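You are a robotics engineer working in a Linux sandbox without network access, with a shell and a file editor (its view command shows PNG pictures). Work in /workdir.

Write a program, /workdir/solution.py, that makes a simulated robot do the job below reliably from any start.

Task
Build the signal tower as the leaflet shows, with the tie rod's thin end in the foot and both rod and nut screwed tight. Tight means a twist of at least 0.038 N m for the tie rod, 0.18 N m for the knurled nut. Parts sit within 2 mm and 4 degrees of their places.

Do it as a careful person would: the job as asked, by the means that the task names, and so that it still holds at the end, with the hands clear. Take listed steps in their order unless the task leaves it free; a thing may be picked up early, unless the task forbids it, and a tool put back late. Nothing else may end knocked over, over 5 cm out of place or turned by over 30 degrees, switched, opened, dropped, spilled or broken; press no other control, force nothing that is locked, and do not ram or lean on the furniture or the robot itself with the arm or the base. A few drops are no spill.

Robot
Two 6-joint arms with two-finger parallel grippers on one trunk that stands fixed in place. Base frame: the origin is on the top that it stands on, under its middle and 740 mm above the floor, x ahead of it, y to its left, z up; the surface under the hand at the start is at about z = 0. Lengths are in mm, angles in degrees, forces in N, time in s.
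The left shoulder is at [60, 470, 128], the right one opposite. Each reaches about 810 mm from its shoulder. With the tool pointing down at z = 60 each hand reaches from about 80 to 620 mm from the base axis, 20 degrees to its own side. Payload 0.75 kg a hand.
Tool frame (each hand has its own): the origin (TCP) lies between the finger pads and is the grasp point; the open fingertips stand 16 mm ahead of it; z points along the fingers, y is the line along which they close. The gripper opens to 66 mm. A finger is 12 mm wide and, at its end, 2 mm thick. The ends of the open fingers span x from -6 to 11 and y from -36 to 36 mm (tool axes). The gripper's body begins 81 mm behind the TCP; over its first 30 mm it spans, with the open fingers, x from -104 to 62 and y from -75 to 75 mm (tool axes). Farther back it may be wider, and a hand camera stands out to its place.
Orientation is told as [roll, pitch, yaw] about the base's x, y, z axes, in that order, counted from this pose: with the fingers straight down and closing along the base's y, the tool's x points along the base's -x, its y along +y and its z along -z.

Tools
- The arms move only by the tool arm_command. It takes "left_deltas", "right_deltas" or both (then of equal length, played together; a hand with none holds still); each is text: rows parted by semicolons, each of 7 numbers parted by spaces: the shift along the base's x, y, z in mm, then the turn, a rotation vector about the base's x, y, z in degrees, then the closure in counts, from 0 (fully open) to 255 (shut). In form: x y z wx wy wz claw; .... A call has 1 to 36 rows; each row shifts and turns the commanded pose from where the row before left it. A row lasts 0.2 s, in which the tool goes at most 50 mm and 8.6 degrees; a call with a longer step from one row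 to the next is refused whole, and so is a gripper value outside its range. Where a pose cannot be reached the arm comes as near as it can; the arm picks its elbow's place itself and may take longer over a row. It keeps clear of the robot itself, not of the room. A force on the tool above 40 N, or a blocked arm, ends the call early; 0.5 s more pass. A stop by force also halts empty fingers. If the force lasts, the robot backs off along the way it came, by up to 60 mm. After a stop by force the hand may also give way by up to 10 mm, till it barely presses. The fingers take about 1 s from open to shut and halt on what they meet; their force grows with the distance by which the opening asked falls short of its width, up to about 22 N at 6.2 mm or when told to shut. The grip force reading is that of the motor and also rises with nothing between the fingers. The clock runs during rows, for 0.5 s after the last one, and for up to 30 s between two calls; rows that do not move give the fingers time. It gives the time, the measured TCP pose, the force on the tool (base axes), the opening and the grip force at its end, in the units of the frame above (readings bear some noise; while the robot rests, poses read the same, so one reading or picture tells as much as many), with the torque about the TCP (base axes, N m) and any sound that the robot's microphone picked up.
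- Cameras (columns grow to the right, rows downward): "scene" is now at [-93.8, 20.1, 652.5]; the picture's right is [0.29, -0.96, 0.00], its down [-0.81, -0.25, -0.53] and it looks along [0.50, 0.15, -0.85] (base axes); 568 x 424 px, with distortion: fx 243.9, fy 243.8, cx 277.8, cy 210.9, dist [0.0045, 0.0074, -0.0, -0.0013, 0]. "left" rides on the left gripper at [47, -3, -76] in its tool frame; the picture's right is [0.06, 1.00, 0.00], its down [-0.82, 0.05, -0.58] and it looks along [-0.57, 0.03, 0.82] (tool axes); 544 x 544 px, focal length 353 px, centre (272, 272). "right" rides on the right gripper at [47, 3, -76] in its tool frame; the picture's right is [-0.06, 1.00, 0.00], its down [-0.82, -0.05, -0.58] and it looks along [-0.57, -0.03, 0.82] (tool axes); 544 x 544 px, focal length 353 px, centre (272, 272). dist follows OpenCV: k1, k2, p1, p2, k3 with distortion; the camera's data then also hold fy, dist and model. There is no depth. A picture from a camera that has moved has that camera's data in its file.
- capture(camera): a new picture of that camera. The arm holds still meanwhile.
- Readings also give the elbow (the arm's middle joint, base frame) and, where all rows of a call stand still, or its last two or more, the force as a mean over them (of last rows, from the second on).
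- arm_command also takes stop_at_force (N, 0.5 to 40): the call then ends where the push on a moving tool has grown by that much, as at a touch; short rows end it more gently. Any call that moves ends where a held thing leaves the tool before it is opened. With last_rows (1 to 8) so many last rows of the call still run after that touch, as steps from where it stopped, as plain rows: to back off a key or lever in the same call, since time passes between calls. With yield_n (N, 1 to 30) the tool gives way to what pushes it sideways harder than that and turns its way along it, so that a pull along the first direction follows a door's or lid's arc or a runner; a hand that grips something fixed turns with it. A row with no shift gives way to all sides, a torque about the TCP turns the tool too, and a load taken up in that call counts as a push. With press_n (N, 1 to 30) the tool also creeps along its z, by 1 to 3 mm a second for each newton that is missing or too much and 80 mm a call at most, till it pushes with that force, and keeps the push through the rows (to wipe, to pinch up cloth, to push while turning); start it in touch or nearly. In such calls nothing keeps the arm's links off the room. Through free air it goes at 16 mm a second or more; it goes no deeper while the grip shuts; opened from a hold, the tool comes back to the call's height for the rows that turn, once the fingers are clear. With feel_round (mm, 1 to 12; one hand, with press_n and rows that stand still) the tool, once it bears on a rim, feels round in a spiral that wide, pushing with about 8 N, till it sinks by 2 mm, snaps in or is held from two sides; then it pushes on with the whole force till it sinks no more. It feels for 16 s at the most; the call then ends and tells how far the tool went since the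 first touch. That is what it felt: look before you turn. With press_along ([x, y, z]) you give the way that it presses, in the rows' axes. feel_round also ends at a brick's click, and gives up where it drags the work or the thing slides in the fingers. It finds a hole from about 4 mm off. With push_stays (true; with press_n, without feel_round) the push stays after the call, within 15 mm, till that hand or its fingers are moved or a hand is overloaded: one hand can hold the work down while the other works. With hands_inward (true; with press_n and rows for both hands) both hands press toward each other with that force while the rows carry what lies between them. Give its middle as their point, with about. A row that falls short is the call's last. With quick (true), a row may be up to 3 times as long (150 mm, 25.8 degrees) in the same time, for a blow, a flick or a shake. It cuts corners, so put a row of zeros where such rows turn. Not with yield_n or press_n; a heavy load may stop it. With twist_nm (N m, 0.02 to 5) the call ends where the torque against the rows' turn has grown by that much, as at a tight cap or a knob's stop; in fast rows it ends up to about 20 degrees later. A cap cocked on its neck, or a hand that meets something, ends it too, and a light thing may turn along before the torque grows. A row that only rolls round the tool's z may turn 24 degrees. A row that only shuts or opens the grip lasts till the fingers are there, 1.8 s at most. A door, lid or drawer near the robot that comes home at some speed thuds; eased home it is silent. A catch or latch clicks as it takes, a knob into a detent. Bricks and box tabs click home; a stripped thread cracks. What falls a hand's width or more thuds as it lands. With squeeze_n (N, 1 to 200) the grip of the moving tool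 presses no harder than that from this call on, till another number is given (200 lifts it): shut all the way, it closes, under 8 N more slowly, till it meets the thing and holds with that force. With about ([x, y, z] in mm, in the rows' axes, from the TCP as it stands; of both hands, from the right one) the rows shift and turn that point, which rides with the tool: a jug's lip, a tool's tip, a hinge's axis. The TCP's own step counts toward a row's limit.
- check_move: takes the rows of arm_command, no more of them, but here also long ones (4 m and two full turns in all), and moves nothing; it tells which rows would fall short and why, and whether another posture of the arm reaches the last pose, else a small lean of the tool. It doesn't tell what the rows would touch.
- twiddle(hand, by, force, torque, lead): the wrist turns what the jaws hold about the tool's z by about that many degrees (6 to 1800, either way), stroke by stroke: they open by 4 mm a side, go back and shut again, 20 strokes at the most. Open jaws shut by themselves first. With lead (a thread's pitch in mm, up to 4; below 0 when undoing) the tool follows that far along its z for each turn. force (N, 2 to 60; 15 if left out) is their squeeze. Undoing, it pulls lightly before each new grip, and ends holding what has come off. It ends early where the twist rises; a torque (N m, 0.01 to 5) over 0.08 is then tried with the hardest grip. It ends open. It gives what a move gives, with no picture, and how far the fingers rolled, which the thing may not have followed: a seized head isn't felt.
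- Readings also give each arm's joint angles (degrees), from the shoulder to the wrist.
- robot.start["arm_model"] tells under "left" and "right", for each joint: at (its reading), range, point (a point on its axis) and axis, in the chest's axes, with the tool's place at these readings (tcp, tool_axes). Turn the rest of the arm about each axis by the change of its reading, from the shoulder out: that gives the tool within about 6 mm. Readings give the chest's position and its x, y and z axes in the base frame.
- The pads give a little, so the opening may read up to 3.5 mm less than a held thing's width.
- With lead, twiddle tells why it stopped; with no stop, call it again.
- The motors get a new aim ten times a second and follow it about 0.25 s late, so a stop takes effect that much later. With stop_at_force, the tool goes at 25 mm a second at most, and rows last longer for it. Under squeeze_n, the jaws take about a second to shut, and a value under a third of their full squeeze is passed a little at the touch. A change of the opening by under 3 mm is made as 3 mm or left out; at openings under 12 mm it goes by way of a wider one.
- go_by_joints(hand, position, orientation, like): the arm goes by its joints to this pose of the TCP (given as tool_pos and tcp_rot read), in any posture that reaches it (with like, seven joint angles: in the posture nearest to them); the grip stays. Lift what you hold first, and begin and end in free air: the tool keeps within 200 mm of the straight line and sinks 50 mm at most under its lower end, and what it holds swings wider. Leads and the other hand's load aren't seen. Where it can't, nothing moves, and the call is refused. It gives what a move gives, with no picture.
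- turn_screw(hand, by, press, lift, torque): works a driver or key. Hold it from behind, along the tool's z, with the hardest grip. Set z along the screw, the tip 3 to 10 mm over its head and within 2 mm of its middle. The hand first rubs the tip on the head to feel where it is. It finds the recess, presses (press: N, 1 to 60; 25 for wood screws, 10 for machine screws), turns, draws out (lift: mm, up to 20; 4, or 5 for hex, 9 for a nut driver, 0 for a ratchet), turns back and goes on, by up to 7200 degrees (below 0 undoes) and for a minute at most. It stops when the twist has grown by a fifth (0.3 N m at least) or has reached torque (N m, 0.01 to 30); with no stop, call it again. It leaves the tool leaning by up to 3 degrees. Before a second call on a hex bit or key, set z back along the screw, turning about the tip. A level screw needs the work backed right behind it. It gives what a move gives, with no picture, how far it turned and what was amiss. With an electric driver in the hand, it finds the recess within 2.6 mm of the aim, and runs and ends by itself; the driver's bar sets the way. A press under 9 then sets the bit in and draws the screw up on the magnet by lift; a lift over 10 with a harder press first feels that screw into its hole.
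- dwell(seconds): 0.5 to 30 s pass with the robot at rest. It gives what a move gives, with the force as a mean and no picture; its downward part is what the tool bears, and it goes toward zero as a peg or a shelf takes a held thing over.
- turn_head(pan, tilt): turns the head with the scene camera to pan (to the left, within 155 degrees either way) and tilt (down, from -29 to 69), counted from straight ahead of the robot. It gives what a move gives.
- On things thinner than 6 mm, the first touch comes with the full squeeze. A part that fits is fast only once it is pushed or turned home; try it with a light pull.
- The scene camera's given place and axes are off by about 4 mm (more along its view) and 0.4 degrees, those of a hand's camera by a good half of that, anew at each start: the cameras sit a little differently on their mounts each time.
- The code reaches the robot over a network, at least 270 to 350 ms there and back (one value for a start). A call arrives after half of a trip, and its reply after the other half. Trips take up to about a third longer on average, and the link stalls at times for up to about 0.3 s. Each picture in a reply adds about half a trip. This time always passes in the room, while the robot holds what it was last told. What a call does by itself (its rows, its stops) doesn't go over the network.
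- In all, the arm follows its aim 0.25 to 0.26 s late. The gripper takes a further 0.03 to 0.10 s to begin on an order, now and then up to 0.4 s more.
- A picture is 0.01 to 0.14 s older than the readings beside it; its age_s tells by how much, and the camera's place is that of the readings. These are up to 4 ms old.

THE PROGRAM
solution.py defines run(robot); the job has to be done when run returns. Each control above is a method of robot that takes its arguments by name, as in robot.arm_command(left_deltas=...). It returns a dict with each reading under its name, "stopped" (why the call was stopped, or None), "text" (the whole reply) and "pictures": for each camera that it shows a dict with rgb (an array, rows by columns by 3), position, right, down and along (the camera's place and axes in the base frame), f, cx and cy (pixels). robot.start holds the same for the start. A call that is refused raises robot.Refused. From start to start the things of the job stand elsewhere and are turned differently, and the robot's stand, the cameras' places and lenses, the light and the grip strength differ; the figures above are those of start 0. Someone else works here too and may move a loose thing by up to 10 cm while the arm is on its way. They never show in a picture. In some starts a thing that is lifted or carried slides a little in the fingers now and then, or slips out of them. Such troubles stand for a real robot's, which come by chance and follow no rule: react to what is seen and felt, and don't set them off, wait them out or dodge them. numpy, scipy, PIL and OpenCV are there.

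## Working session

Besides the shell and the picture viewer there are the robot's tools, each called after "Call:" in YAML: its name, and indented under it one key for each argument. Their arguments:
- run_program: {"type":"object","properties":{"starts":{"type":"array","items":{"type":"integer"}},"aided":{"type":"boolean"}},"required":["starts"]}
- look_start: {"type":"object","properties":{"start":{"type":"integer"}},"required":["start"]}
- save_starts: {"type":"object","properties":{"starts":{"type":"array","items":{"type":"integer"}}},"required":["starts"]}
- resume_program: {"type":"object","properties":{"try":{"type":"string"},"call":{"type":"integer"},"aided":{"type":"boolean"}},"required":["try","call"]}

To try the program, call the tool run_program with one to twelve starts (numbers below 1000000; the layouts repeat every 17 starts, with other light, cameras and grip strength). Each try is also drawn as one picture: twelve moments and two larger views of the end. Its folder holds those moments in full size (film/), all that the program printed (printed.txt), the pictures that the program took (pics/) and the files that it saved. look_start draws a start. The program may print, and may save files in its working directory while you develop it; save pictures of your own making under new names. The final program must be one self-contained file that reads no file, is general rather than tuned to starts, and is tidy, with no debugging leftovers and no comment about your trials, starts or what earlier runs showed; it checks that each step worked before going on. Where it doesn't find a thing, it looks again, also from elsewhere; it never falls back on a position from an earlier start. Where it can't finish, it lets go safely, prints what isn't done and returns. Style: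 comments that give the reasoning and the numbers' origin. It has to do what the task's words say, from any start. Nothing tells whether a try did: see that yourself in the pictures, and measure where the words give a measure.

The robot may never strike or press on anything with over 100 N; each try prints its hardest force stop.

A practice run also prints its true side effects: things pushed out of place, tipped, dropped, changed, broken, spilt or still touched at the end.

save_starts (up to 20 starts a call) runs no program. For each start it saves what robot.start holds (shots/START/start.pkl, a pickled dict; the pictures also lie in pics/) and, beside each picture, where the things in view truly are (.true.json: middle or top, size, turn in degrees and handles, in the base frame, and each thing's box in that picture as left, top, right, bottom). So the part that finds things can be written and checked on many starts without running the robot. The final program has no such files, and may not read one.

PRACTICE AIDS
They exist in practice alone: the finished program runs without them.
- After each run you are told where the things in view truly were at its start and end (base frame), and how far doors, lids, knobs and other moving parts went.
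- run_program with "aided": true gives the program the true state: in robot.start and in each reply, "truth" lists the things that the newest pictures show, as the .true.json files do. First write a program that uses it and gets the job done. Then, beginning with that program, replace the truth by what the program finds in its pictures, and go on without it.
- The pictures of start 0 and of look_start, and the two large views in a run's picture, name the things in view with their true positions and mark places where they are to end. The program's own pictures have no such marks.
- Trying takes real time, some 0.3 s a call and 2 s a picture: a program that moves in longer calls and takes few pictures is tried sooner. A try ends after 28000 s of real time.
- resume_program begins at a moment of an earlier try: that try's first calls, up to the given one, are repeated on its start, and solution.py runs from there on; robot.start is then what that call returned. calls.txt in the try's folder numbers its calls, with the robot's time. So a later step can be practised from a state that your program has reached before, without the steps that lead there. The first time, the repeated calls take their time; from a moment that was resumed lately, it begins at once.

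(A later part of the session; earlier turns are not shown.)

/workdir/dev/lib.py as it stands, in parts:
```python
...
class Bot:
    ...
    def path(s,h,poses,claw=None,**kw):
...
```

```bash
cd /workdir && cat src/70_job.py
```

```text
# ---------------------------------------------------------------------------------- the job

HEADINGS = np.arange(0, 360, 5.0)
# Grasps as (height on the part, lean from its axis, how far the TCP stays back), the best first.
# The hand comes from the side so that the rod can rise through the part past the camera, and
# takes the low parts with its fingertips to keep them off the board.
GRASPS = {ROD: [(102, 62, 7), (102, 75, 10), (102, 90, 14.5)],
          TIER: [(22, 47, 0), (22, 42, 0), (22, 52, 0), (24, 32, 2), (24, 20, 4), (22, 62, 0)],
          COVER: [(12, 40, 10), (12, 30, 10), (12, 18, 10), (11, 55, 10)],
          NUT: [(12.5, 40, 10), (12.5, 30, 10), (12.5, 18, 10), (11, 55, 8)]}
GRASPS[BUZZER] = GRASPS[TIER]
HOVER = 60.0                                    # from this high the camera measures a part before the grasp
# For each thread: the TCP's height above the foot's underside, the twist (N m) that the task calls tight,
# and how far it is turned quickly. On the thin rod the fingers slip harmlessly once it is home; the nut
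# begins to bear a sixth of a turn before its six are up, and would drag the tower round if overdone.
Screw = collections.namedtuple("Screw", "height tight quick")
SCREWS = {"rod": Screw(HOLE + 165, 0.038, 360 * THREAD + 240), "nut": Screw(SEATS["nut"] + 22.5, 0.18, 360 * THREAD - 60)}
TORQUE_NOISE = 0.03                             # N m, the scatter of the wrist's readings


def opening(shape):
    """A gap that leaves 8 mm or more on either side of a part."""
    return min(66, 2 * shape.radius + (22 if shape is ROD else 17))


def fits(shape, gap):
    """Whether shut fingers with this gap hold such a part; their pads give by up to 3.5 mm."""
    return -5 < gap - 2 * shape.radius < 2


def grasp_path(grasps):
    """The way down to each grasp, square to the line along which the fingers close."""
    y = grasps[:, :3, 1]
    return shift(unit(Z - y * y[:, 2:])[:, None] * np.array([[HOVER], [HOVER / 2], [0]])) @ grasps[:, None]


def squared(pose):
    """A held part's pose in the tool frame, spun about its own axis until its y lies along the tool's."""
    return pose @ turn(2, np.degrees(np.arctan2(-pose[1, 0], pose[1, 1])))


def fitting_way(name):
    """Where a part's underside goes on its way onto the tower, with x toward the hand's back; the
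    last point is for the empty hand. A part is first held beyond the rod, so that the camera sees both."""
    shape = SHAPES[name]
    top, end = (HOLE + 30, HOLE - 3) if shape is ROD else (ROD_TOP + 10, SEATS[name] + 5 * (shape is NUT))
    return np.array([(-(shape.radius + 18) * (shape is not ROD), 0, top), *np.linspace(Z * top, Z * end, 6), (55, 0, end + 3)])


def holding_at(arm, tower, heading, point):
    """The tool's pose with the held part's underside at a point of its way onto the tower."""
    return tower @ turn(2, heading) @ shift(point) @ inv(arm.load.pose)


class Job(Survey):

    # ---- taking a part

    def plan_grasp(self, name, part, to_fit):
        """The best arm and grasp path for a part, or None; to_fit asks for a grasp in which it can go on the tower."""
        shape, plans = part.shape, []
        any_grasps = [(shape.height / 2, lean, 12) for lean in range(-165, 181, 15)]
        if shape is ROD:                                    # by the fingertips, wherever they find room
            any_grasps = [(height, 90, back) for height in (102, 80, 124, 58, 146, 40, 164) for back in (10, 14.5)]
        for rank, (height, lean, back) in enumerate(GRASPS[shape] if to_fit else any_grasps):
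            grasps = tool_pose(Z * height, HEADINGS, lean) @ shift(-Z * back)
            paths = grasp_path(part.pose @ grasps)
            # A part that is to be put down again is best taken with the hand leaning by 45 degrees.
            handicap = 8 * rank if to_fit or shape is ROD else np.abs(angle(axis_of(paths[:, 0]), -Z) - 45) / 1.5
            for arm in self.arms:
                worth = self.rate(arm, paths, opening(shape), (name,)) - handicap
                plans.append((worth.max(), arm, paths[worth.argmax()], inv(grasps[0])))
        for worth, arm, path, held in sorted(plans, key=lambda plan: -plan[0]):
            if worth > -np.inf and (not to_fit or self.plan_fitting(arm, name, held) is not None):
                return arm, path
        return None

    def fetch(self, name):
        """Take a part in a grasp in which it can go on the tower; returns the arm."""
        confirmed = False
        for _ in range(10):
            self.search(name)
            # A part that lies awkwardly, or a rod whose ends could not be told apart, is first put down better.
            part = self.parts[name]
            plan = (name != "rod" or self.rod_lead) and self.plan_grasp(name, part, True)
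            to_fit, plan = bool(plan), plan or self.plan_grasp(name, part, False)
            if plan is None:                                # its pose may have been misjudged
                self.forget(name)
                continue
            arm, path = plan
            off = untwist(inv(arm.tool()) @ path[0])
            if confirmed and norm(off[:3]) < 25 and norm(off[3:]) < 20:
                self.take(arm, name, path)
                if to_fit:
                    return arm
                self.put_down(arm, name)
                confirmed = False
            else:
                self.park(self.other(arm))
                self.grip(arm, opening(SHAPES[name]))
                self.travel(arm, arm.joints(path[0]))
                confirmed = self.confirm(name, self.look(arm))
        raise Failed(f"the {name} could not be taken")

    def take(self, arm, name, path):
        """Go down a grasp path, shut the fingers on the part and lift it."""
        shape, pose = self.parts[name]
        try:
            self.straight(arm, path[1])
            if self.straight(arm, path[2], 8, stop_at_force=20):
                raise Failed(f"the hand met something on its way down to the {name}")
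            self.settle(arm, np.zeros(3), origin(path[2]), 1.5, 1.0)
            gap = self.grip(arm, 0)
            trace("take", name, origin(path[2]) - origin(arm.tool()), gap, arm.q)  # dev
            if not fits(shape, gap):
                raise Failed(f"the fingers shut to {gap:.0f} mm at the {name}")
        except Failed:
            self.grip(arm, opening(shape))
            self.straight(arm, path[0])
            raise
        finally:
            self.forget(name)
            self.rod_lead, self.attempts = None, 0
        # The pads have centred the part and set it square to them.
        held = inv(arm.tool()) @ pose
        arm.load = Part(shape, squared(along(origin(held) * [1, 0, 1], axis_of(held) * [1, 0, 1])))
        self.straight(arm, shift(Z * (HOVER + 10)) @ arm.tool())

    def resting_places(self, arm, shape):
        """Sets of free poses for putting a part down: the rod in its rests, any other upright, or else on its side."""
        def free(poses, *ignore):
            return poses[self.room.distance(apply(poses, shape_balls(shape, np.eye(4))[:, :3]), ("floor", *ignore)).min(-1) > 15]

        ways = [(0, shape.height / 2), (-90, shape.radius), (90, shape.radius)]     # lean, and height of the middle
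        if shape is ROD:
            ways = itertools.product((-90, 90), (9, 15))    # as low as the fingertips, which reach past it, allow
            lying = self.room.board @ shift(SLOT) @ turn(0, np.array([-90, 90])) @ shift(-Z * ROD.height / 2)
            yield free(lying @ turn(2, HEADINGS[::3])[:, None], "rest 0", "rest 1")
        spots = GRID[::10, ::10].reshape(-1, 3)
        spots = spots[off_board(self.room.board, spots) < -45]
        # About 370 mm from its shoulder an arm can come from all sides.
        worth = np.minimum(self.room.distance(spots, ("floor",)), 110) - np.abs(norm(spots - origin(arm.nominal_base)) - 370) / 4
        for (lean, height), spot in itertools.product(ways, spots[np.argsort(-worth)[:24:2]]):
            middle = np.r_[spot[:2], BOARD_TOP + height]
            poses = free(shift(middle) @ turn(2, HEADINGS[::3]) @ turn(1, lean) @ shift(-Z * shape.height / 2))
            yield poses[(off_board(self.room.board, apply(poses, np.array([0 * Z, shape.height * Z]))) < -20).all(1)]

    def put_down(self, arm, name=None):
        """Put the held part where there is room; a named one so that it can then be taken to fit it."""
        shape, held = arm.load.shape, self.see_load(arm, self.look(arm))
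        for poses in filter(len, self.resting_places(arm, shape)):
            paths = grasp_path(poses @ inv(held))
            worth = self.rate(arm, paths, opening(shape))
            for k in np.argsort(-worth)[:4]:
                if worth[k] > -np.inf and (name is None or self.plan_grasp(name, Part(shape, poses[k]), True)):
                    self.travel(arm, arm.joints(paths[k, 0]))
                    self.straight(arm, shift(Z * 8) @ paths[k, 2])
                    self.straight(arm, shift(-Z) @ paths[k, 2], 3)
                    arm.load = None
                    self.grip(arm, opening(shape))
                    self.straight(arm, paths[k, 0])
                    if name:
                        self.note(name, poses[k])
                    return
        raise Failed("there is no place to put the part down")

    def see_load(self, arm, view):
        """Measure how the held part sits in the fingers, where it may have slid; returns its pose in the tool frame."""
        shape, held = arm.load
        tool, whole = arm.tool(view.q), view.copy()
        whole.free[:] = 1                                   # the part is in front of the fingers
        pose, score = fit_shape(shape, tool @ held, [whole], [2, 1, 2, 3])
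        if score < 0.6:
            # It can only slide between the pads and swing about the line through them.
            swung = tool @ turn(1, np.arange(-30, 31, 5.0)) @ held
            pose, score = best_of([(pose, score)] + locate(shape, swung, whole, 12, [2, 1, 2, 3]))
        trace("held", round(score, 2), untwist(inv(held) @ inv(tool) @ pose))  # dev
        if score > 0.35:
            arm.load = Part(shape, squared(inv(tool) @ pose))
        return arm.load.pose

    # ---- fitting it

    def plan_fitting(self, arm, name, held):
        """The best heading from which the arm can fit a part held like this, or None."""
        paths = self.tower @ turn(2, HEADINGS)[:, None] @ shift(fitting_way(name)) @ inv(held)
        worth = self.rate(arm, paths, opening(SHAPES[name]), (name,))
        return HEADINGS[worth.argmax()] if worth.max() > -np.inf else None

    def face_tower(self, arm, height, heading=None):
        """Bring a hand's camera to see the tower at a height, if need be square to a heading."""
        point = origin(self.tower) + Z * height
        qs = self.viewpoints(arm, np.tile(point, (3000, 1)), 160, 220, 58)
        if not len(qs):
            raise Failed(f"the {arm.name} camera cannot get to see the tower")
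        rays = unit(origin(arm.camera(qs, arm.errors)) - point)
        aslant = norm(rays[:, :2]) if heading is None else np.abs(rays @ turn(2, heading)[:3, 1])
        self.grip(arm, 66)
        self.travel(arm, qs[np.argmax(aslant - norm((qs - arm.q) * JOINT_SWEEP) / 1000)])

    def see_rod_tip(self, arm):
        """Measure the held rod with both cameras, each against the foot; returns the way from its tip to the hole."""
        views = [self.look(self.other(arm)), self.look(arm)]
        tool, held = arm.tool(views[1].q), arm.load.pose
        for view in views:
            around = view.copy()
            around.hide(ROD.hull(tool @ held, 1))
            # The fingers hide too much of the foot from the holding hand's camera to search for it there.
            foot = self.see_tower(around) if view is views[0] else fit_shape(FOOT, self.tower, [around], [2, 2, 0.5, 0.02])[0]
            view.pose = shift(apply(self.tower, Z[None] * HOLE)[0] - apply(foot, Z[None] * HOLE)[0]) @ view.pose
        keep(self, views, "tip")  # dev
        pose, score = fit_shape(ROD, tool @ held, views, [2, 2, 2, 2], (8, 5, 3, 2))
        if score < 0.7:                                     # it has slid and swung between the pads
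            guesses = tool @ turn(1, np.arange(-30, 31, 2.0)) @ held @ shift(X * np.array([[-6], [0], [6]]))[:, None]
            pose, score = best_of(fit_shape(ROD, guess, views, [2, 2, 2, 2], (8, 5, 3, 2)) for guess in guesses.reshape(-1, 4, 4))
        # A slide along its length shows only at the tip, so it has to be tried out.
        slid = best_of(fit_shape(ROD, pose @ shift(Z * up), views, [1, 1, 2, 0.5], (3, 2, 2)) for up in np.arange(-18, 10, 3.0))
        trace("  rod", round(score, 2), round(slid[1], 2), untwist(inv(tool @ held) @ pose), (origin(slid[0]) - origin(pose))[2].round(1), "tip", origin(pose) - origin(self.tower) - Z * HOLE)  # dev
        if slid[1] > score + 0.03:
            pose, score = slid
        if score < 0.45:
            raise Failed("the rod could not be made out in the fingers")
        arm.load = Part(ROD, squared(inv(tool) @ pose))
        return origin(self.tower) + Z * HOLE - origin(pose)

    def insert_rod(self, arm, heading):
        """Stand the rod's thin end in the foot's hole."""
        self.face_tower(self.other(arm), HOLE + 15, heading)
        self.see_rod_tip(arm)
        self.straight(arm, holding_at(arm, self.tower, heading, Z * (HOLE + 10)), 8)
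        for _ in range(3):
            self.settle(arm, origin(arm.load.pose), origin(self.tower) + Z * (HOLE + 4), 0.5)
            way = self.see_rod_tip(arm)
            if norm(way[:2]) < 1:
                break
        # The tip sinks 2.6 mm before its thread meets the foot's; the rest is the soft arm's push.
        self.straight(arm, shift(Z * (way[2] - 7)) @ arm.tool(), 3)
        way = self.see_rod_tip(arm)
        if norm(way[:2]) > 1.3 or abs(way[2] - 2.6) > 1.4:
            raise Failed("the rod's tip did not find the hole")

    def thread(self, arm, name, heading):
        """Lower a part over the rod onto the one below, or the nut onto the rod's thread."""
        shape, view = SHAPES[name], self.look(arm)
        keep(self, [view], name + "_over")  # dev
        view.hide(shape.hull(arm.tool(view.q) @ self.see_load(arm, view), 1))
        tower = self.see_tower(view)
        # The bore forgives little over 1 mm, and the tower's base does not place the rod's top that well.
        top = find_rod_top(view, tower @ shift(Z * ROD_TOP))
        trace("rod top", top - apply(tower, Z[None] * ROD_TOP)[0])  # dev
        tower = along(origin(tower), top - origin(tower))

        def lower_to(height, pace, **options):
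            """Returns by how much the part stays above that height."""
            self.straight(arm, holding_at(arm, tower, heading, Z * height), pace, **options)
            lag = origin(inv(tower) @ arm.tool() @ arm.load.pose) - Z * height
            trace("lower", round(height), lag, self.reply[arm.name + "_wrist_force"], self.reply["stopped"])  # dev
            return lag[2]

        lower_to(ROD_TOP + 10, 15)
        lower_to(ROD_TOP + 3, 5)
        # A part that is off catches on the rod: the nut at once, the others 3 mm down, at the end of their funnel.
        # Aim it just above that, then work it down past it; the nut meets the rod's thread 6.6 mm down.
        catch = 0 if shape is NUT else -3
        self.settle(arm, origin(arm.load.pose), top + Z * (catch + 3), 0.6)
        self.settle(arm, origin(arm.load.pose), top + Z * (catch - 3), 1.2, tries=4)
        entered = lower_to(ROD_TOP + catch - 7, 3) < 4.5
        if entered and shape is not NUT:
            entered = lower_to(SEATS[name] + 8, 10, stop_at_force=20) < 6 and lower_to(SEATS[name] - 3, 4) < 7
        if not entered:
            raise Failed(f"the {name} did not go down the rod")

    def check_seat(self, arm, name):
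        """Make sure that the part just let go is on the tower, if need be from elsewhere."""
        for attempt in range(3):
            if attempt:
                self.face_tower(arm, SEATS[name])
            view = self.look(arm)
            keep(self, [view], name + "_after")  # dev
            with contextlib.suppress(Failed):
                self.see_tower(view)
                if self.is_seated(name, view):
                    return
        self.built.remove(name)
        raise Failed(f"the {name} is not on its seat")

    def mount(self, name):
        """Take a part, unless a hand holds it already, and put it on the tower."""
        arm = next((arm for arm in self.arms if arm.load), None) or self.fetch(name)
        heading, way = self.plan_fitting(arm, name, arm.load.pose), fitting_way(name)
        self.attempts += 1
        if heading is None or self.attempts > 4:
            self.put_down(arm, name)
            raise Failed(f"the {name} has to be taken anew")
        if name != "rod":
            self.park(self.other(arm))
        self.travel(arm, arm.joints(holding_at(arm, self.tower, heading, way[0])))
        try:
            if name == "rod":
                self.insert_rod(arm, heading)
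            else:
                self.thread(arm, name, heading)
        except Slipped:
            print(f"The {name} slipped over its place; it may have come down there.")
        except Failed:
            # Lift it clear, straight up, so that the next attempt starts in free air.
            sunk = origin(self.tower)[2] + way[0, 2] - origin(arm.tool() @ arm.load.pose)[2]
            self.straight(arm, shift(Z * sunk) @ arm.tool(), 10)
            raise
        arm.load = None
        self.add(name)
        self.grip(arm, opening(SHAPES[name]))
        self.straight(arm, shift(turn(2, heading)[:3, 0] * 55 + Z * 3) @ arm.tool())
        if name != "rod":                                   # the fingers check the rod when they screw it in
            self.check_seat(arm, name)

    # ---- screwing

    def roll(self, arm, angles, gap=None, **options):
        """Turn the wrist's last joint through the angles, all other joints at rest; then set the gap."""
        poses = arm.command @ turn(2, np.array(angles, float) - arm.read_joints(arm.command)[5])
        return self.send(arm, poses, None if gap is None else claw_for(gap), **options)

    def roll_back(self, arm, name, start):
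        """Let go of the rod or the nut and roll the wrist back to an angle."""
        self.roll(arm, [arm.q[5]], 2 * SHAPES[name].radius + 11)
        self.roll(arm, np.linspace(arm.q[5], start, int(abs(arm.q[5] - start) / 22) + 2)[1:])

    def take_hold(self, arm, name, point):
        """Shut the fingers on the rod or the nut, with the TCP at the point."""
        if not self.turned[name] or norm(origin(arm.tool()) - point) > 2.5:
            self.settle(arm, np.zeros(3), point, 0.7)
            # Turning shakes the joints loose, so no lead may be left in their command.
            self.command_joints(arm, arm.q)
        self.roll(arm, [arm.q[5]], 0)

    def turn_on(self, arm, name, point, angles, **options):
        """Turn what the fingers hold; returns why the robot stopped early, or None."""
        if not fits(SHAPES[name], arm.gap) or norm(origin(arm.tool()) - point) > 6:
            raise Failed(f"the fingers have lost their hold of the {name}")
        before = arm.q[5]
        stop = self.roll(arm, angles, **options)
        self.turned[name] += arm.q[5] - before
        return stop

    def wrist_torque(self, arm):
        """The torque against a clockwise turn."""
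        return -np.dot(self.reply[arm.name + "_moment"], axis_of(chain(arm.q)[2]))

    def run_down(self, arm, name, point):
        """Turn by quick strokes of 300 degrees, for as long as they can do no harm."""
        while self.turned[name] + 300 <= SCREWS[name].quick:
            self.roll_back(arm, name, -150)
            self.take_hold(arm, name, point)
            stop = self.turn_on(arm, name, point, np.cumsum([-150, 6, 6, 12] + [23] * 12), twist_nm=0.12)
            trace("stroke", name, round(self.turned[name]), arm.gap, origin(arm.tool()) - point, stop and stop[:30])  # dev
            if stop:
                return

    def feel_stroke(self, arm, name, point):
        """Turn by steps of 5 degrees until the twist is safely over what counts as tight, the fingers slip or
        the wrist is at its end; returns the twist. A stop on torque will not do: the wrist swings back after it."""
        self.roll_back(arm, name, -160)
        friction, felt, peak = [], [], 0
        for aim in range(-155, -80, 5):                     # the wrist's own friction, felt with open fingers
            self.roll(arm, [aim])
            friction.append(self.wrist_torque(arm))
        self.take_hold(arm, name, point)
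        for aim in range(-80, 165, 5):
            self.turn_on(arm, name, point, [aim])
            felt.append(self.wrist_torque(arm) - np.mean(friction[1:]))
            for count in (4, 8, 16, 32):                    # the margin is four standard errors
                if len(felt) > count and np.mean(felt[-count:]) > SCREWS[name].tight + 4 * TORQUE_NOISE / count ** 0.5:
                    trace("tighten", name, round(np.mean(friction[1:]), 3), np.round(np.array(felt) * 1000).astype(int))  # dev
                    return np.mean(felt[-count:])
            # When the pads slip over the nut's knurl, the twist falls off sharply.
            peak = max(peak, sum(felt[-4:]) / 4)
            if peak > 4 * TORQUE_NOISE and np.mean(felt[-2:]) < peak - 2.5 * TORQUE_NOISE:
                trace("tighten drop", name, round(np.mean(friction[1:]), 3), np.round(np.array(felt) * 1000).astype(int))  # dev
                return peak
        trace("tighten slip", name, round(np.mean(friction[1:]), 3), np.round(np.array(felt) * 1000).astype(int))  # dev
        return np.mean(felt[-32:])

    def tighten(self, arm, name, point):
        """Turn on by feel until it is tight, or as tight as the fingers can make it; returns the twist."""
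        tight, before = SCREWS[name].tight, 0
        for _ in range(10):
            now = self.feel_stroke(arm, name, point)
            # A twist that has risen but goes no higher in a second stroke is all that the fingers can give.
            if now > tight + 0.02 or min(now, before) > tight / 2:
                return max(now, before)
            before = now
        raise Failed(f"the {name} did not get tight")

    def screw(self, name):
        """Turn the rod or the nut from straight above until it is tight."""
        arm = min(self.arms, key=lambda arm: norm(origin(arm.nominal_base) - origin(self.tower)))
        shoulder = origin(arm.nominal_base) - origin(self.tower)
        heading = np.degrees(np.arctan2(shoulder[1], shoulder[0])) + 180

        def above(tower, up=0.0, out=0.0):
            return tower @ tool_pose(Z * (SCREWS[name].height + up), heading, 0) @ shift(X * out)

        # So high up the arm is almost stretched; it comes in sideways from its shoulder's side.
        self.park(self.other(arm))
        self.grip(arm, 40)
        self.travel(arm, arm.joints(above(self.tower, 12, 50)))
        view = self.look(arm)
        keep(self, [view], name + "_screw")  # dev
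        tower, turned_before = self.see_tower(view), self.turned[name]
        try:
            self.straight(arm, above(tower, 8), 10)
            self.straight(arm, above(tower), 5)
            self.command_joints(arm, arm.q)
            self.run_down(arm, name, origin(above(tower)))
            self.twists[name] = self.tighten(arm, name, origin(above(tower)))
        except Failed:
            # If the very first grip on a tower just measured finds nothing, the part is not there.
            if self.turned[name] == turned_before and arm.gap < SHAPES[name].radius:
                self.built.remove(name)
            raise
        finally:
            self.roll(arm, [arm.q[5]], 40)
            self.roll(arm, np.linspace(arm.q[5], arm.joints(above(tower))[5], 10))
            self.straight(arm, above(tower, 8), 5)
            self.straight(arm, above(tower, 12, 55))

    # ---- the whole

    def fit(self, name):
        """One step of the leaflet, from wherever an earlier attempt has left it."""
        if self.tower_is_lost:
            self.find_tower()
        if name not in self.built:
            self.mount(name)
        if name in SCREWS:
            self.screw(name)
        self.done.append(name)
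        mark(self, name)  # dev

    def persist(self, step, *arguments):
        """Do a step, trying again from the state that a failure leaves, for some 20 minutes at the most.

        Once the arms have met things three times, the room is not as it is thought to be, and nothing is tried twice.
        """
        deadline = self.reply["time_s"] + 1200
        for attempts_left in reversed(range(16)):
            try:
                return step(*arguments)
            except self.mishaps as why:
                if not attempts_left or self.reply["time_s"] > deadline or self.bumps >= 3:
                    raise
                print(f"Trying again: {why}.")
                trace(traceback.format_exc(-3))  # dev
                for arm in self.arms:
                    arm.command_known = False
                if not any(arm.load for arm in self.arms):  # a missed or dropped part may have moved others
                    self.forget_all()

    def build(self):
        for name in SHAPES:
            if name not in self.done:
                self.persist(self.fit, name)

    def withdraw(self):
        """Put down what is still held and fold both arms away."""
        for arm in sorted(self.arms, key=lambda arm: arm.load is not None):
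            try:
                if arm.load:
                    self.persist(self.put_down, arm)
                self.persist(self.park, arm)
            except self.mishaps as why:
                print(f"The {arm.name} arm stays where it is: {why}.")


def run(robot):
    job = Job(robot)
    try:
        job.persist(job.prepare)
        job.build()
    except job.mishaps as why:
        print(f"Giving up: {why}.")
    job.withdraw()
    left = [name for name in SHAPES if name not in job.done]
    print("Not fitted: " + ", ".join(left) + "." if left else "The tower is built.")
    for name, twist_felt in job.twists.items():
        short = "" if twist_felt >= SCREWS[name].tight else ", short of tight: the fingers slip on it"
        print(f"The {name} took a twist of {twist_felt:.3f} N m{short}.")
```

```bash
cd /workdir && cat src/50_robot.py; ls runs/064_start3014/pics | tr '\n' ' '
```

```text
# ---------------------------------------------------------------------------------- moving and looking

# Points whose hull hides what a finger hides in its own camera's picture; y counts from its pad.
FINGER_OUTLINE = np.array([(9, 0, 18), (-3, 0, 18), (-12, -1, -60), (-13, -1, -74), (26, -1, -40), (26, 45, -55), (-13, 45, -74)])


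def tool_pose(point, heading, lean):
    """The tool at a point, leaning from straight down: its camera on top for lean > 0, below for
    lean < 0. The hand's back lies toward the heading for lean > 0. Arguments may be arrays."""
    return shift(point) @ turn(2, heading) @ turn(1, lean) @ POINTING_DOWN


def claw_for(gap):
    return int(round(255 * (1 - gap / 66)))


class Workplace:
    """The robot with what it knows about itself and about the room."""

    def __init__(self, robot):
        self.robot = robot
        # What is worth another try; a picture that gives a fit nothing to work on ends in a ValueError.
        self.mishaps = (Failed, robot.Refused, ValueError)
        self.rng = np.random.default_rng(0)
        self.arms = [Arm("left"), Arm("right")]
        self.room = Room()
        self.landmark = None                # the foot, as long as nothing has touched it
        self.hint = None                    # where to look first for a part that is missing
        self.bumps = 0                      # how often an arm has met something in what was taken for free air
        self.casts = {camera: colour_cast(picture) for camera, picture in robot.start["pictures"].items()}
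        self.read(robot.start)
        self.open_views = {arm: self.hand_view(arm, robot.start["pictures"][arm.name]) for arm in self.arms}

    def read(self, reply):
        self.reply = reply
        for arm in self.arms:
            T = shift(np.array(reply[arm.name + "_tool_pos"], float))
            T[:3, :3] = Rotation.from_euler("xyz", reply[arm.name + "_tcp_rot"], degrees=True).as_matrix()
            arm.q = arm.read_joints(T @ POINTING_DOWN)
            arm.gap = reply[arm.name + "_finger_gap"]
        return reply

    def other(self, arm):
        return self.arms[arm is self.arms[0]]

    # ---- free space

    def clearance(self, arm, qs, gap=None, ignore=(), above=-np.inf):
        """The least distance of the arm from anything else, for each posture: with its load, or empty at a gap.

        With above, all up to that height counts as taken: a part may lie where it was not seen.
        """
        load = shape_balls(*arm.load) if arm.load and gap is None else None
        centres, radii = arm_balls(arm, qs, gap or arm.gap, load)
        least = (np.minimum(self.room.distance(centres, ignore), centres[..., 2] - above) - radii).min(-1)
        if "arm" not in ignore:
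            other = self.other(arm)
            theirs, their_radii = arm_balls(other, other.q, other.gap, other.load and shape_balls(*other.load))
            for k in np.flatnonzero(cdist(centres[:, -9], theirs).min(1) < 450):
                least[k] = min(least[k], (cdist(centres[k], theirs) - radii[:, None] - their_radii).min())
        # The arm's own base is a block about 110 mm in radius, up to a little over the shoulder.
        own = centres[..., :-8, :] - origin(arm.nominal_base)
        return np.minimum(least, (np.maximum(norm(own[..., :2]) - 110, own[..., 2] - 40) - radii[:-8]).min(-1))

    def rate(self, arm, paths, gap, ignore=()):
        """The worth of each path of tool poses (paths, steps, 4, 4) for an open hand; -inf where it cannot be gone."""
        qs = arm.joints(paths)
        ease, worth = comfort(qs).min(1), np.full(len(paths), -np.inf)
        fit = (ease > 3) & (np.abs(np.diff(qs, axis=1)).max((1, 2)) < 60)
        if fit.any():
            qs = qs[fit]
            room = self.clearance(arm, qs, gap, ("arm", "floor", *ignore)).min(1)
            centres, radii = arm_balls(arm, qs, gap)
            height = (centres[..., 2] - radii - floor(self.room.board, centres)).min((1, 2))
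            way = norm((qs[:, 0] - arm.q) * JOINT_SWEEP)
            value = np.minimum(ease[fit], 25) + 2 * np.minimum(room, 18) + 3 * np.minimum(height, 4) - way / 12
            worth[fit] = np.where((room > 2.5) & (height > 0), value, -np.inf)
        return worth

    # ---- motion

    def command_joints(self, arm, q):
        """Set the commanded pose outright, so that it is known again; q must be near and in free air."""
        T = arm.resting(q)
        rpy = Rotation.from_matrix((T @ inv(POINTING_DOWN))[:3, :3]).as_euler("xyz", degrees=True)
        like = np.insert(q * [-arm.side, 1, 1, -arm.side, 1, -arm.side], 2, 0)     # the left arm counts three joints backward
        self.read(self.robot.go_by_joints(hand=arm.name, position=origin(T).tolist(), orientation=rpy.tolist(), like=like.tolist()))
        arm.command, arm.command_known = T, True

    def send(self, arm, poses, claw=None, **options):
        """Command nominal poses, a row each, and then the claw; returns why the robot stopped early, or None."""
        step = untwist(inv(arm.command) @ poses[0])
        lead_in = between(arm.command, poses[0], int(max(norm(step[:3]) / 45, norm(step[3:]) / 8)) + 1)[1:-1]
        steps = [(T, arm.claw) for T in [*lead_in, *poses]] + ([] if claw is None else [(poses[-1], claw)])
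        for first in range(0, len(steps), 36):
            rows = []
            for T, arm.claw in steps[first:first + 36]:
                row = np.r_[origin(T) - origin(arm.command), untwist(T @ inv(arm.command))[3:]]
                rows.append(" ".join(f"{v:.4f}" for v in row) + f" {arm.claw}")
                arm.command = T
            reply = self.read(self.robot.arm_command(**{arm.name + "_deltas": ";".join(rows)}, **options))
            if reply["stopped"]:
                # A stop leaves the command somewhere in the dead band round the pose reached.
                arm.command, arm.command_known = arm.resting(arm.q), False
            if arm.load and arm.gap < 1.4 * arm.load.shape.radius - 3:      # the pads give by some 3 mm
                arm.load, self.hint = None, origin(arm.tool())
                raise Slipped("the part slipped out of the fingers")
            if reply["stopped"]:
                return reply["stopped"]
        return None

    def follow(self, arm, qs, pace=40.0, **options):
        """Move through a dense line of postures at up to pace mm a row, easing in and out.

        Each joint is commanded ahead by its sag and by its dead band in the way it is going.
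        """
        tools = chain(qs)[2]
        steps = untwist(inv(tools[:-1]) @ tools[1:])
        # Rows may turn by 8.6 degrees; a margin is left for the lead that is added below.
        cost = np.maximum(norm(steps[:, :3]) / pace, np.maximum(norm(steps[:, 3:]), np.abs(np.diff(qs, axis=0)).max(1)) / 7)
        travelled = np.r_[0, np.cumsum(cost + 1e-6)]
        speeds = np.ones(int(travelled[-1] - 0.8) + 3 if travelled[-1] > 0.8 else 2)
        speeds[[0, -1]] = 0.4
        marks = np.r_[0, np.cumsum(speeds)] / speeds.sum() * travelled[-1]
        qs = np.stack([np.interp(marks, travelled, column) for column in qs.T], 1)
        sag, band = sag_and_friction(qs)
        # A joint at rest keeps its lead; one that rests with more than the usual lead needs that much.
        lead, aims = arm.read_joints(arm.command) - arm.q + sag[0], []
        for k in range(1, len(qs)):
            way = np.sign(qs[k] - qs[k - 1]) * (np.abs(qs[k] - qs[k - 1]) > 0.005)
            needed = np.clip(way * lead, band[k], band[k] + 0.6) if np.abs(qs[k] - qs[0]).max() < 8 else band[k]
            lead = np.where(way == 0, lead, way * needed)
            aims.append(qs[k] - sag[k] + lead)
        return self.send(arm, arm.nominal_base @ chain(np.array(aims))[2], **options)

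    def bend_elbow(self, arm):
        """Draw a stretched arm in by some 80 mm: rows might bend its elbow (straight at 11 degrees) the wrong way.

        Going by joints gets it right after a stop, and the joints' own friction gives one on a small move up and down.
        """
        for _ in range(5):
            if self.reply[arm.name + "_joint angles"][3] > 16:
                return
            arm.command = arm.resting(arm.q)
            self.send(arm, shift(Z * np.array([[4], [8], [4], [0]])) @ arm.command, stop_at_force=0.5)
            self.command_joints(arm, arm.q + np.array([0, -35, 60, 0, -25, 0]))
        raise Failed(f"the {arm.name} arm stays stretched")

    def travel(self, arm, q):
        """Go to a posture through free air.

        Over a long way the robot's command drifts from the sum of the rows, so it is set anew at the end.
        """
        if np.isnan(q).any():
            raise Failed(f"the {arm.name} arm does not reach")
        self.bend_elbow(arm)
        if not arm.command_known:
            self.command_joints(arm, arm.q)
        route = find_route(arm.q, q, lambda qs: self.clearance(arm, qs, above=45), self.rng)
        if route is None:
            raise Failed(f"no free way for the {arm.name} arm")
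        for corner in route:
            stop = self.follow(arm, joint_line(arm.q, corner, 1.0))
            if stop:
                self.bumps += 1
                raise Failed(f"the {arm.name} arm was stopped on its way: {stop}")
        self.command_joints(arm, q)

    def straight(self, arm, T, pace=20.0, **options):
        """Move the tool straight to T; returns why it stopped early, or None."""
        qs = arm.joints(between(arm.tool(), T, 30))
        if np.isnan(qs).any():
            raise Failed(f"the {arm.name} arm does not reach")
        return self.follow(arm, qs, pace, **options)

    def settle(self, arm, point, target, tolerance, height_tolerance=1.5, tries=8):
        """Bring a point of the tool frame to the target, by the three big joints alone.

        The wrist's joints stick and then jump by half a degree, so they are left at rest; so is
        any big joint that need not move.
        """
        def place(q):
            return apply(arm.tool(np.r_[q, arm.q[3:]]), point[None])[0]

        for _ in range(tries):
            now, J = jacobian(place, arm.q[:3])
            error = target - now
            trace("   settle", error)  # dev
            if norm(error[:2]) < tolerance and abs(error[2]) < height_tolerance:
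                return
            scale = 1 / np.array([tolerance, tolerance, height_tolerance])
            options = []
            for used in ([0], [1], [2], [0, 1], [0, 2], [1, 2], [0, 1, 2]):
                step = np.zeros(6)
                step[used] = np.linalg.lstsq(J[:, used] * scale[:, None], error * scale, rcond=None)[0]
                # A joint that moves comes to rest some 0.08 degrees off.
                cost = (((error - J @ step[:3]) * scale) ** 2).sum() + ((0.08 * J[:, used] * scale[:, None]) ** 2).sum()
                options.append((cost, step))
            self.follow(arm, np.array([arm.q, arm.q + min(options, key=lambda o: o[0])[1]]), 10)

    def grip(self, arm, gap):
        """Open the fingers to a gap, or shut them with gap 0; returns the opening reached."""
        if claw_for(gap) != arm.claw:
            self.send(arm, [arm.resting(arm.q)], claw_for(gap))
        return arm.gap

    def park(self, arm):
        """Fold the arm up at its own side, out of the cameras' and the other arm's way."""
        q = np.array([-5 * arm.side, -25, 115, 0, 70, np.clip(arm.q[5], -120, 120)])
        if np.abs(q - arm.q).max() > 5:
            self.travel(arm, q)

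    # ---- pictures

    def hand_view(self, arm, picture):
        """A hand camera's view, placed by the arm's model, with the fingers left out."""
        view = View(picture, self.casts[arm.name])
        view.q = arm.q
        view.pose = arm.camera(view.q, arm.errors)
        for side in (-1, 1):
            view.hide(apply(arm.tool(view.q), (FINGER_OUTLINE + Y * arm.gap / 2) * [1, side, 1]))
        view.free = cv2.erode(view.free, np.ones((7, 7), np.uint8))
        return view

    def look(self, arm):
        """A picture of the hand's camera; where it shows the board, it also refines the arm's model."""
        self.read(self.robot.dwell(seconds=0.5))            # the joints creep on for a moment after a move
        view = self.hand_view(arm, self.robot.capture(camera=arm.name)["pictures"][arm.name])
        other = self.other(arm)
        centres, radii = arm_balls(other, other.q, other.gap)
        for group in (slice(0, -8), slice(-9, -2)):          # its hand, its forearm
            view.hide((centres[group, None] + (radii[group, None, None] + 8) * np.r_[np.eye(3), -np.eye(3)]).reshape(-1, 3))
        background = view.copy()
        for name, (pose, radius, low, high) in self.room.things.items():
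            if self.landmark is None or name not in TOWER:
                background.hide(cylinder_hull(pose, radius + 2, low, high))
        if arm.load:
            background.hide(arm.load.shape.hull(arm.tool() @ arm.load.pose, 3))
        sighting = register(background, arm.expect_camera(view.q)[1], self.room.board, self.landmark, self.rng)
        view.registered = sighting is not None
        if view.registered:
            arm.learn(view.q, *sighting)
            view.pose = arm.camera(view.q, arm.errors)
        return view

    def viewpoints(self, arm, targets, near, far, slant):
        """Free postures whose camera looks at one of the targets from within slant degrees of straight above."""
        count, draw = len(targets), self.rng.uniform
        cameras = (shift(targets) @ turn(2, draw(0, 360, count)) @ turn(1, 180 - slant * draw(0, 1, count) ** 0.5)
                   @ turn(2, draw(0, 360, count)) @ shift(-Z * draw(near, far, (count, 1))))
        qs = arm.joints(cameras @ inv(arm.seat()))
        qs = qs[comfort(qs) > 6]
        return qs[self.clearance(arm, qs, above=45) > 30]

    def watch(self, points, weights, near=240, far=340, slant=30, side=np.zeros(3)):
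        """Take the hand-camera picture that shows the most of the weighted points for the least travel, best from a given side."""
        options = []
        for arm in self.arms:
            if not arm.load:
                qs = self.viewpoints(arm, self.rng.choice(points, 500, p=weights / weights.sum()), near, far, slant)
                cameras = arm.camera(qs, arm.errors)
                shown = self.open_views[arm].shows(points, cameras)
                for pose, radius, _, high in (self.room.things[name] for name in ("post", *TOWER) if name in self.room.things):
                    shown &= ~behind(points, origin(cameras), pose, radius, high)
                worth = shown @ weights / weights.sum() * (1 - norm((qs - arm.q) * JOINT_SWEEP) / 600)
                worth *= 1 + np.minimum(unit(origin(cameras) - points.mean(0)) @ side, 0.3)
                options += [(w, arm, q) for w, q in zip(worth, qs)]
        if not options:
            raise Failed("no hand is free to look")
        _, arm, q = max(options, key=lambda option: option[0])
        self.park(self.other(arm))
        self.grip(arm, 66)
        self.travel(arm, q)
        return self.look(arm)
000_left.json 000_left.png 000_right.json 000_right.png 000_scene.json 000_scene.png 010_scene.json 010_scene.png 015_left.json 015_left.png 020_left.json 020_left.png 025_left.json 025_left.png 030_left.json 030_left.png 035_left.json 035_left.png 040_left.json 040_left.png 045_left.json 045_left.png 053_right.json 053_right.png 058_right.json 058_right.png 063_right.json 063_right.png 068_right.json 068_right.png 073_right.json 073_right.png 078_right.json 078_right.png 083_right.json 083_right.png 091_right.json 091_right.png 096_right.json 096_right.png 102_right.json 102_right.png 118_left.json 118_left.png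 120_right.json 120_right.png 132_left.json 132_left.png 134_right.json 134_right.png 138_left.json 138_left.png 140_right.json 140_right.png 152_left.json 152_left.png 327_right.json 327_right.png 338_right.json 338_right.png 342_right.json 342_right.png 351_left.json 351_left.png 357_right.json 357_right.png 364_left.json 364_left.png 370_right.json 370_right.png 376_right.json 376_right.png 380_right.json 380_right.png 390_right.json 390_right.png 411_right.json 411_right.png 416_right.json 416_right.png 422_left.json 422_left.png 433_left.json 433_left.png 450_left.json 450_left.png 457_right.json 457_right.png 467_right.json 467_right.png 481_right.json 481_right.png 489_left.json 489_left.png 500_left.json 500_left.png 504_left.json 504_left.png 510_left.json 510_left.png 518_right.json 518_right.png 524_left.json 524_left.png 528_left.json 528_left.png 533_left.json 533_left.png 542_left.json 542_left.png 558_left.json 558_left.png 562_left.json 562_left.png 573_left.json 573_left.png 577_left.json 577_left.png 584_right.json 584_right.png 591_left.json 591_left.png 595_left.json 595_left.png 605_left.json 605_left.png 629_left.json 629_left.png 639_right.json 639_right.png 646_left.json 646_left.png 657_right.json 657_right.png 664_left.json 664_left.png 674_right.json 674_right.png 676_left.json 676_left.png 691_left.json 691_left.png 695_left.json 695_left.png 701_right.json 701_right.png 708_left.json 708_left.png 715_right.json 715_right.png 721_left.json 721_left.png 727_right.json 727_right.png 731_right.json 731_right.png 737_left.json 737_left.png 741_left.json 741_left.png 746_left.json 746_left.png 752_right.json 752_right.png 758_left.json 758_left.png 764_right.json 764_right.png 770_left.json 770_left.png 774_left.json 774_left.png 781_right.json 781_right.png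 787_left.json 787_left.png 791_left.json 791_left.png 795_left.json 795_left.png 802_right.json 802_right.png 808_left.json 808_left.png 818_left.json 818_left.png 829_left.json 829_left.png 835_right.json 835_right.png 847_right.json 847_right.png 866_right.json 866_right.png 872_left.json 872_left.png 882_left.json 882_left.png 898_left.json 898_left.png 907_right.json 907_right.png 913_right.json 913_right.png 925_right.json 925_right.png 935_right.json 935_right.png 951_right.json 951_right.png 959_left.json 959_left.png 
```

```bash
cd /workdir && cat > dev/sheet2.py <<'EOF'
import sys,glob,os,cv2,numpy as np
d,lo,hi,out=sys.argv[1],int(sys.argv[2]),int(sys.argv[3]),sys.argv[4]
S=int(sys.argv[5]) if len(sys.argv)>5 else 270
fs=[f for f in sorted(glob.glob(d+'/pics/*.png'),key=lambda f:int(os.path.basename(f).split('_')[0])) if lo<=int(os.path.basename(f).split('_')[0])<=hi]
ims=[]
for f in fs:
    im=cv2.resize(cv2.imread(f),(S,S),interpolation=cv2.INTER_AREA)
    cv2.putText(im,os.path.basename(f)[:-4],(4,16),0,0.55,(0,255,255),2)
    ims.append(im)
n=max(1,1620//S)
while len(ims)%n: ims.append(np.zeros((S,S,3),np.uint8))
cv2.imwrite(out,np.vstack([np.hstack(ims[i:i+n]) for i in range(0,len(ims),n)]))
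EOF
python3 dev/sheet2.py runs/064_start3014 573 747 /tmp/s1.png; python3 dev/sheet2.py runs/064_start3014 327 573 /tmp/s0.png 230
```

```text
(no output)
```

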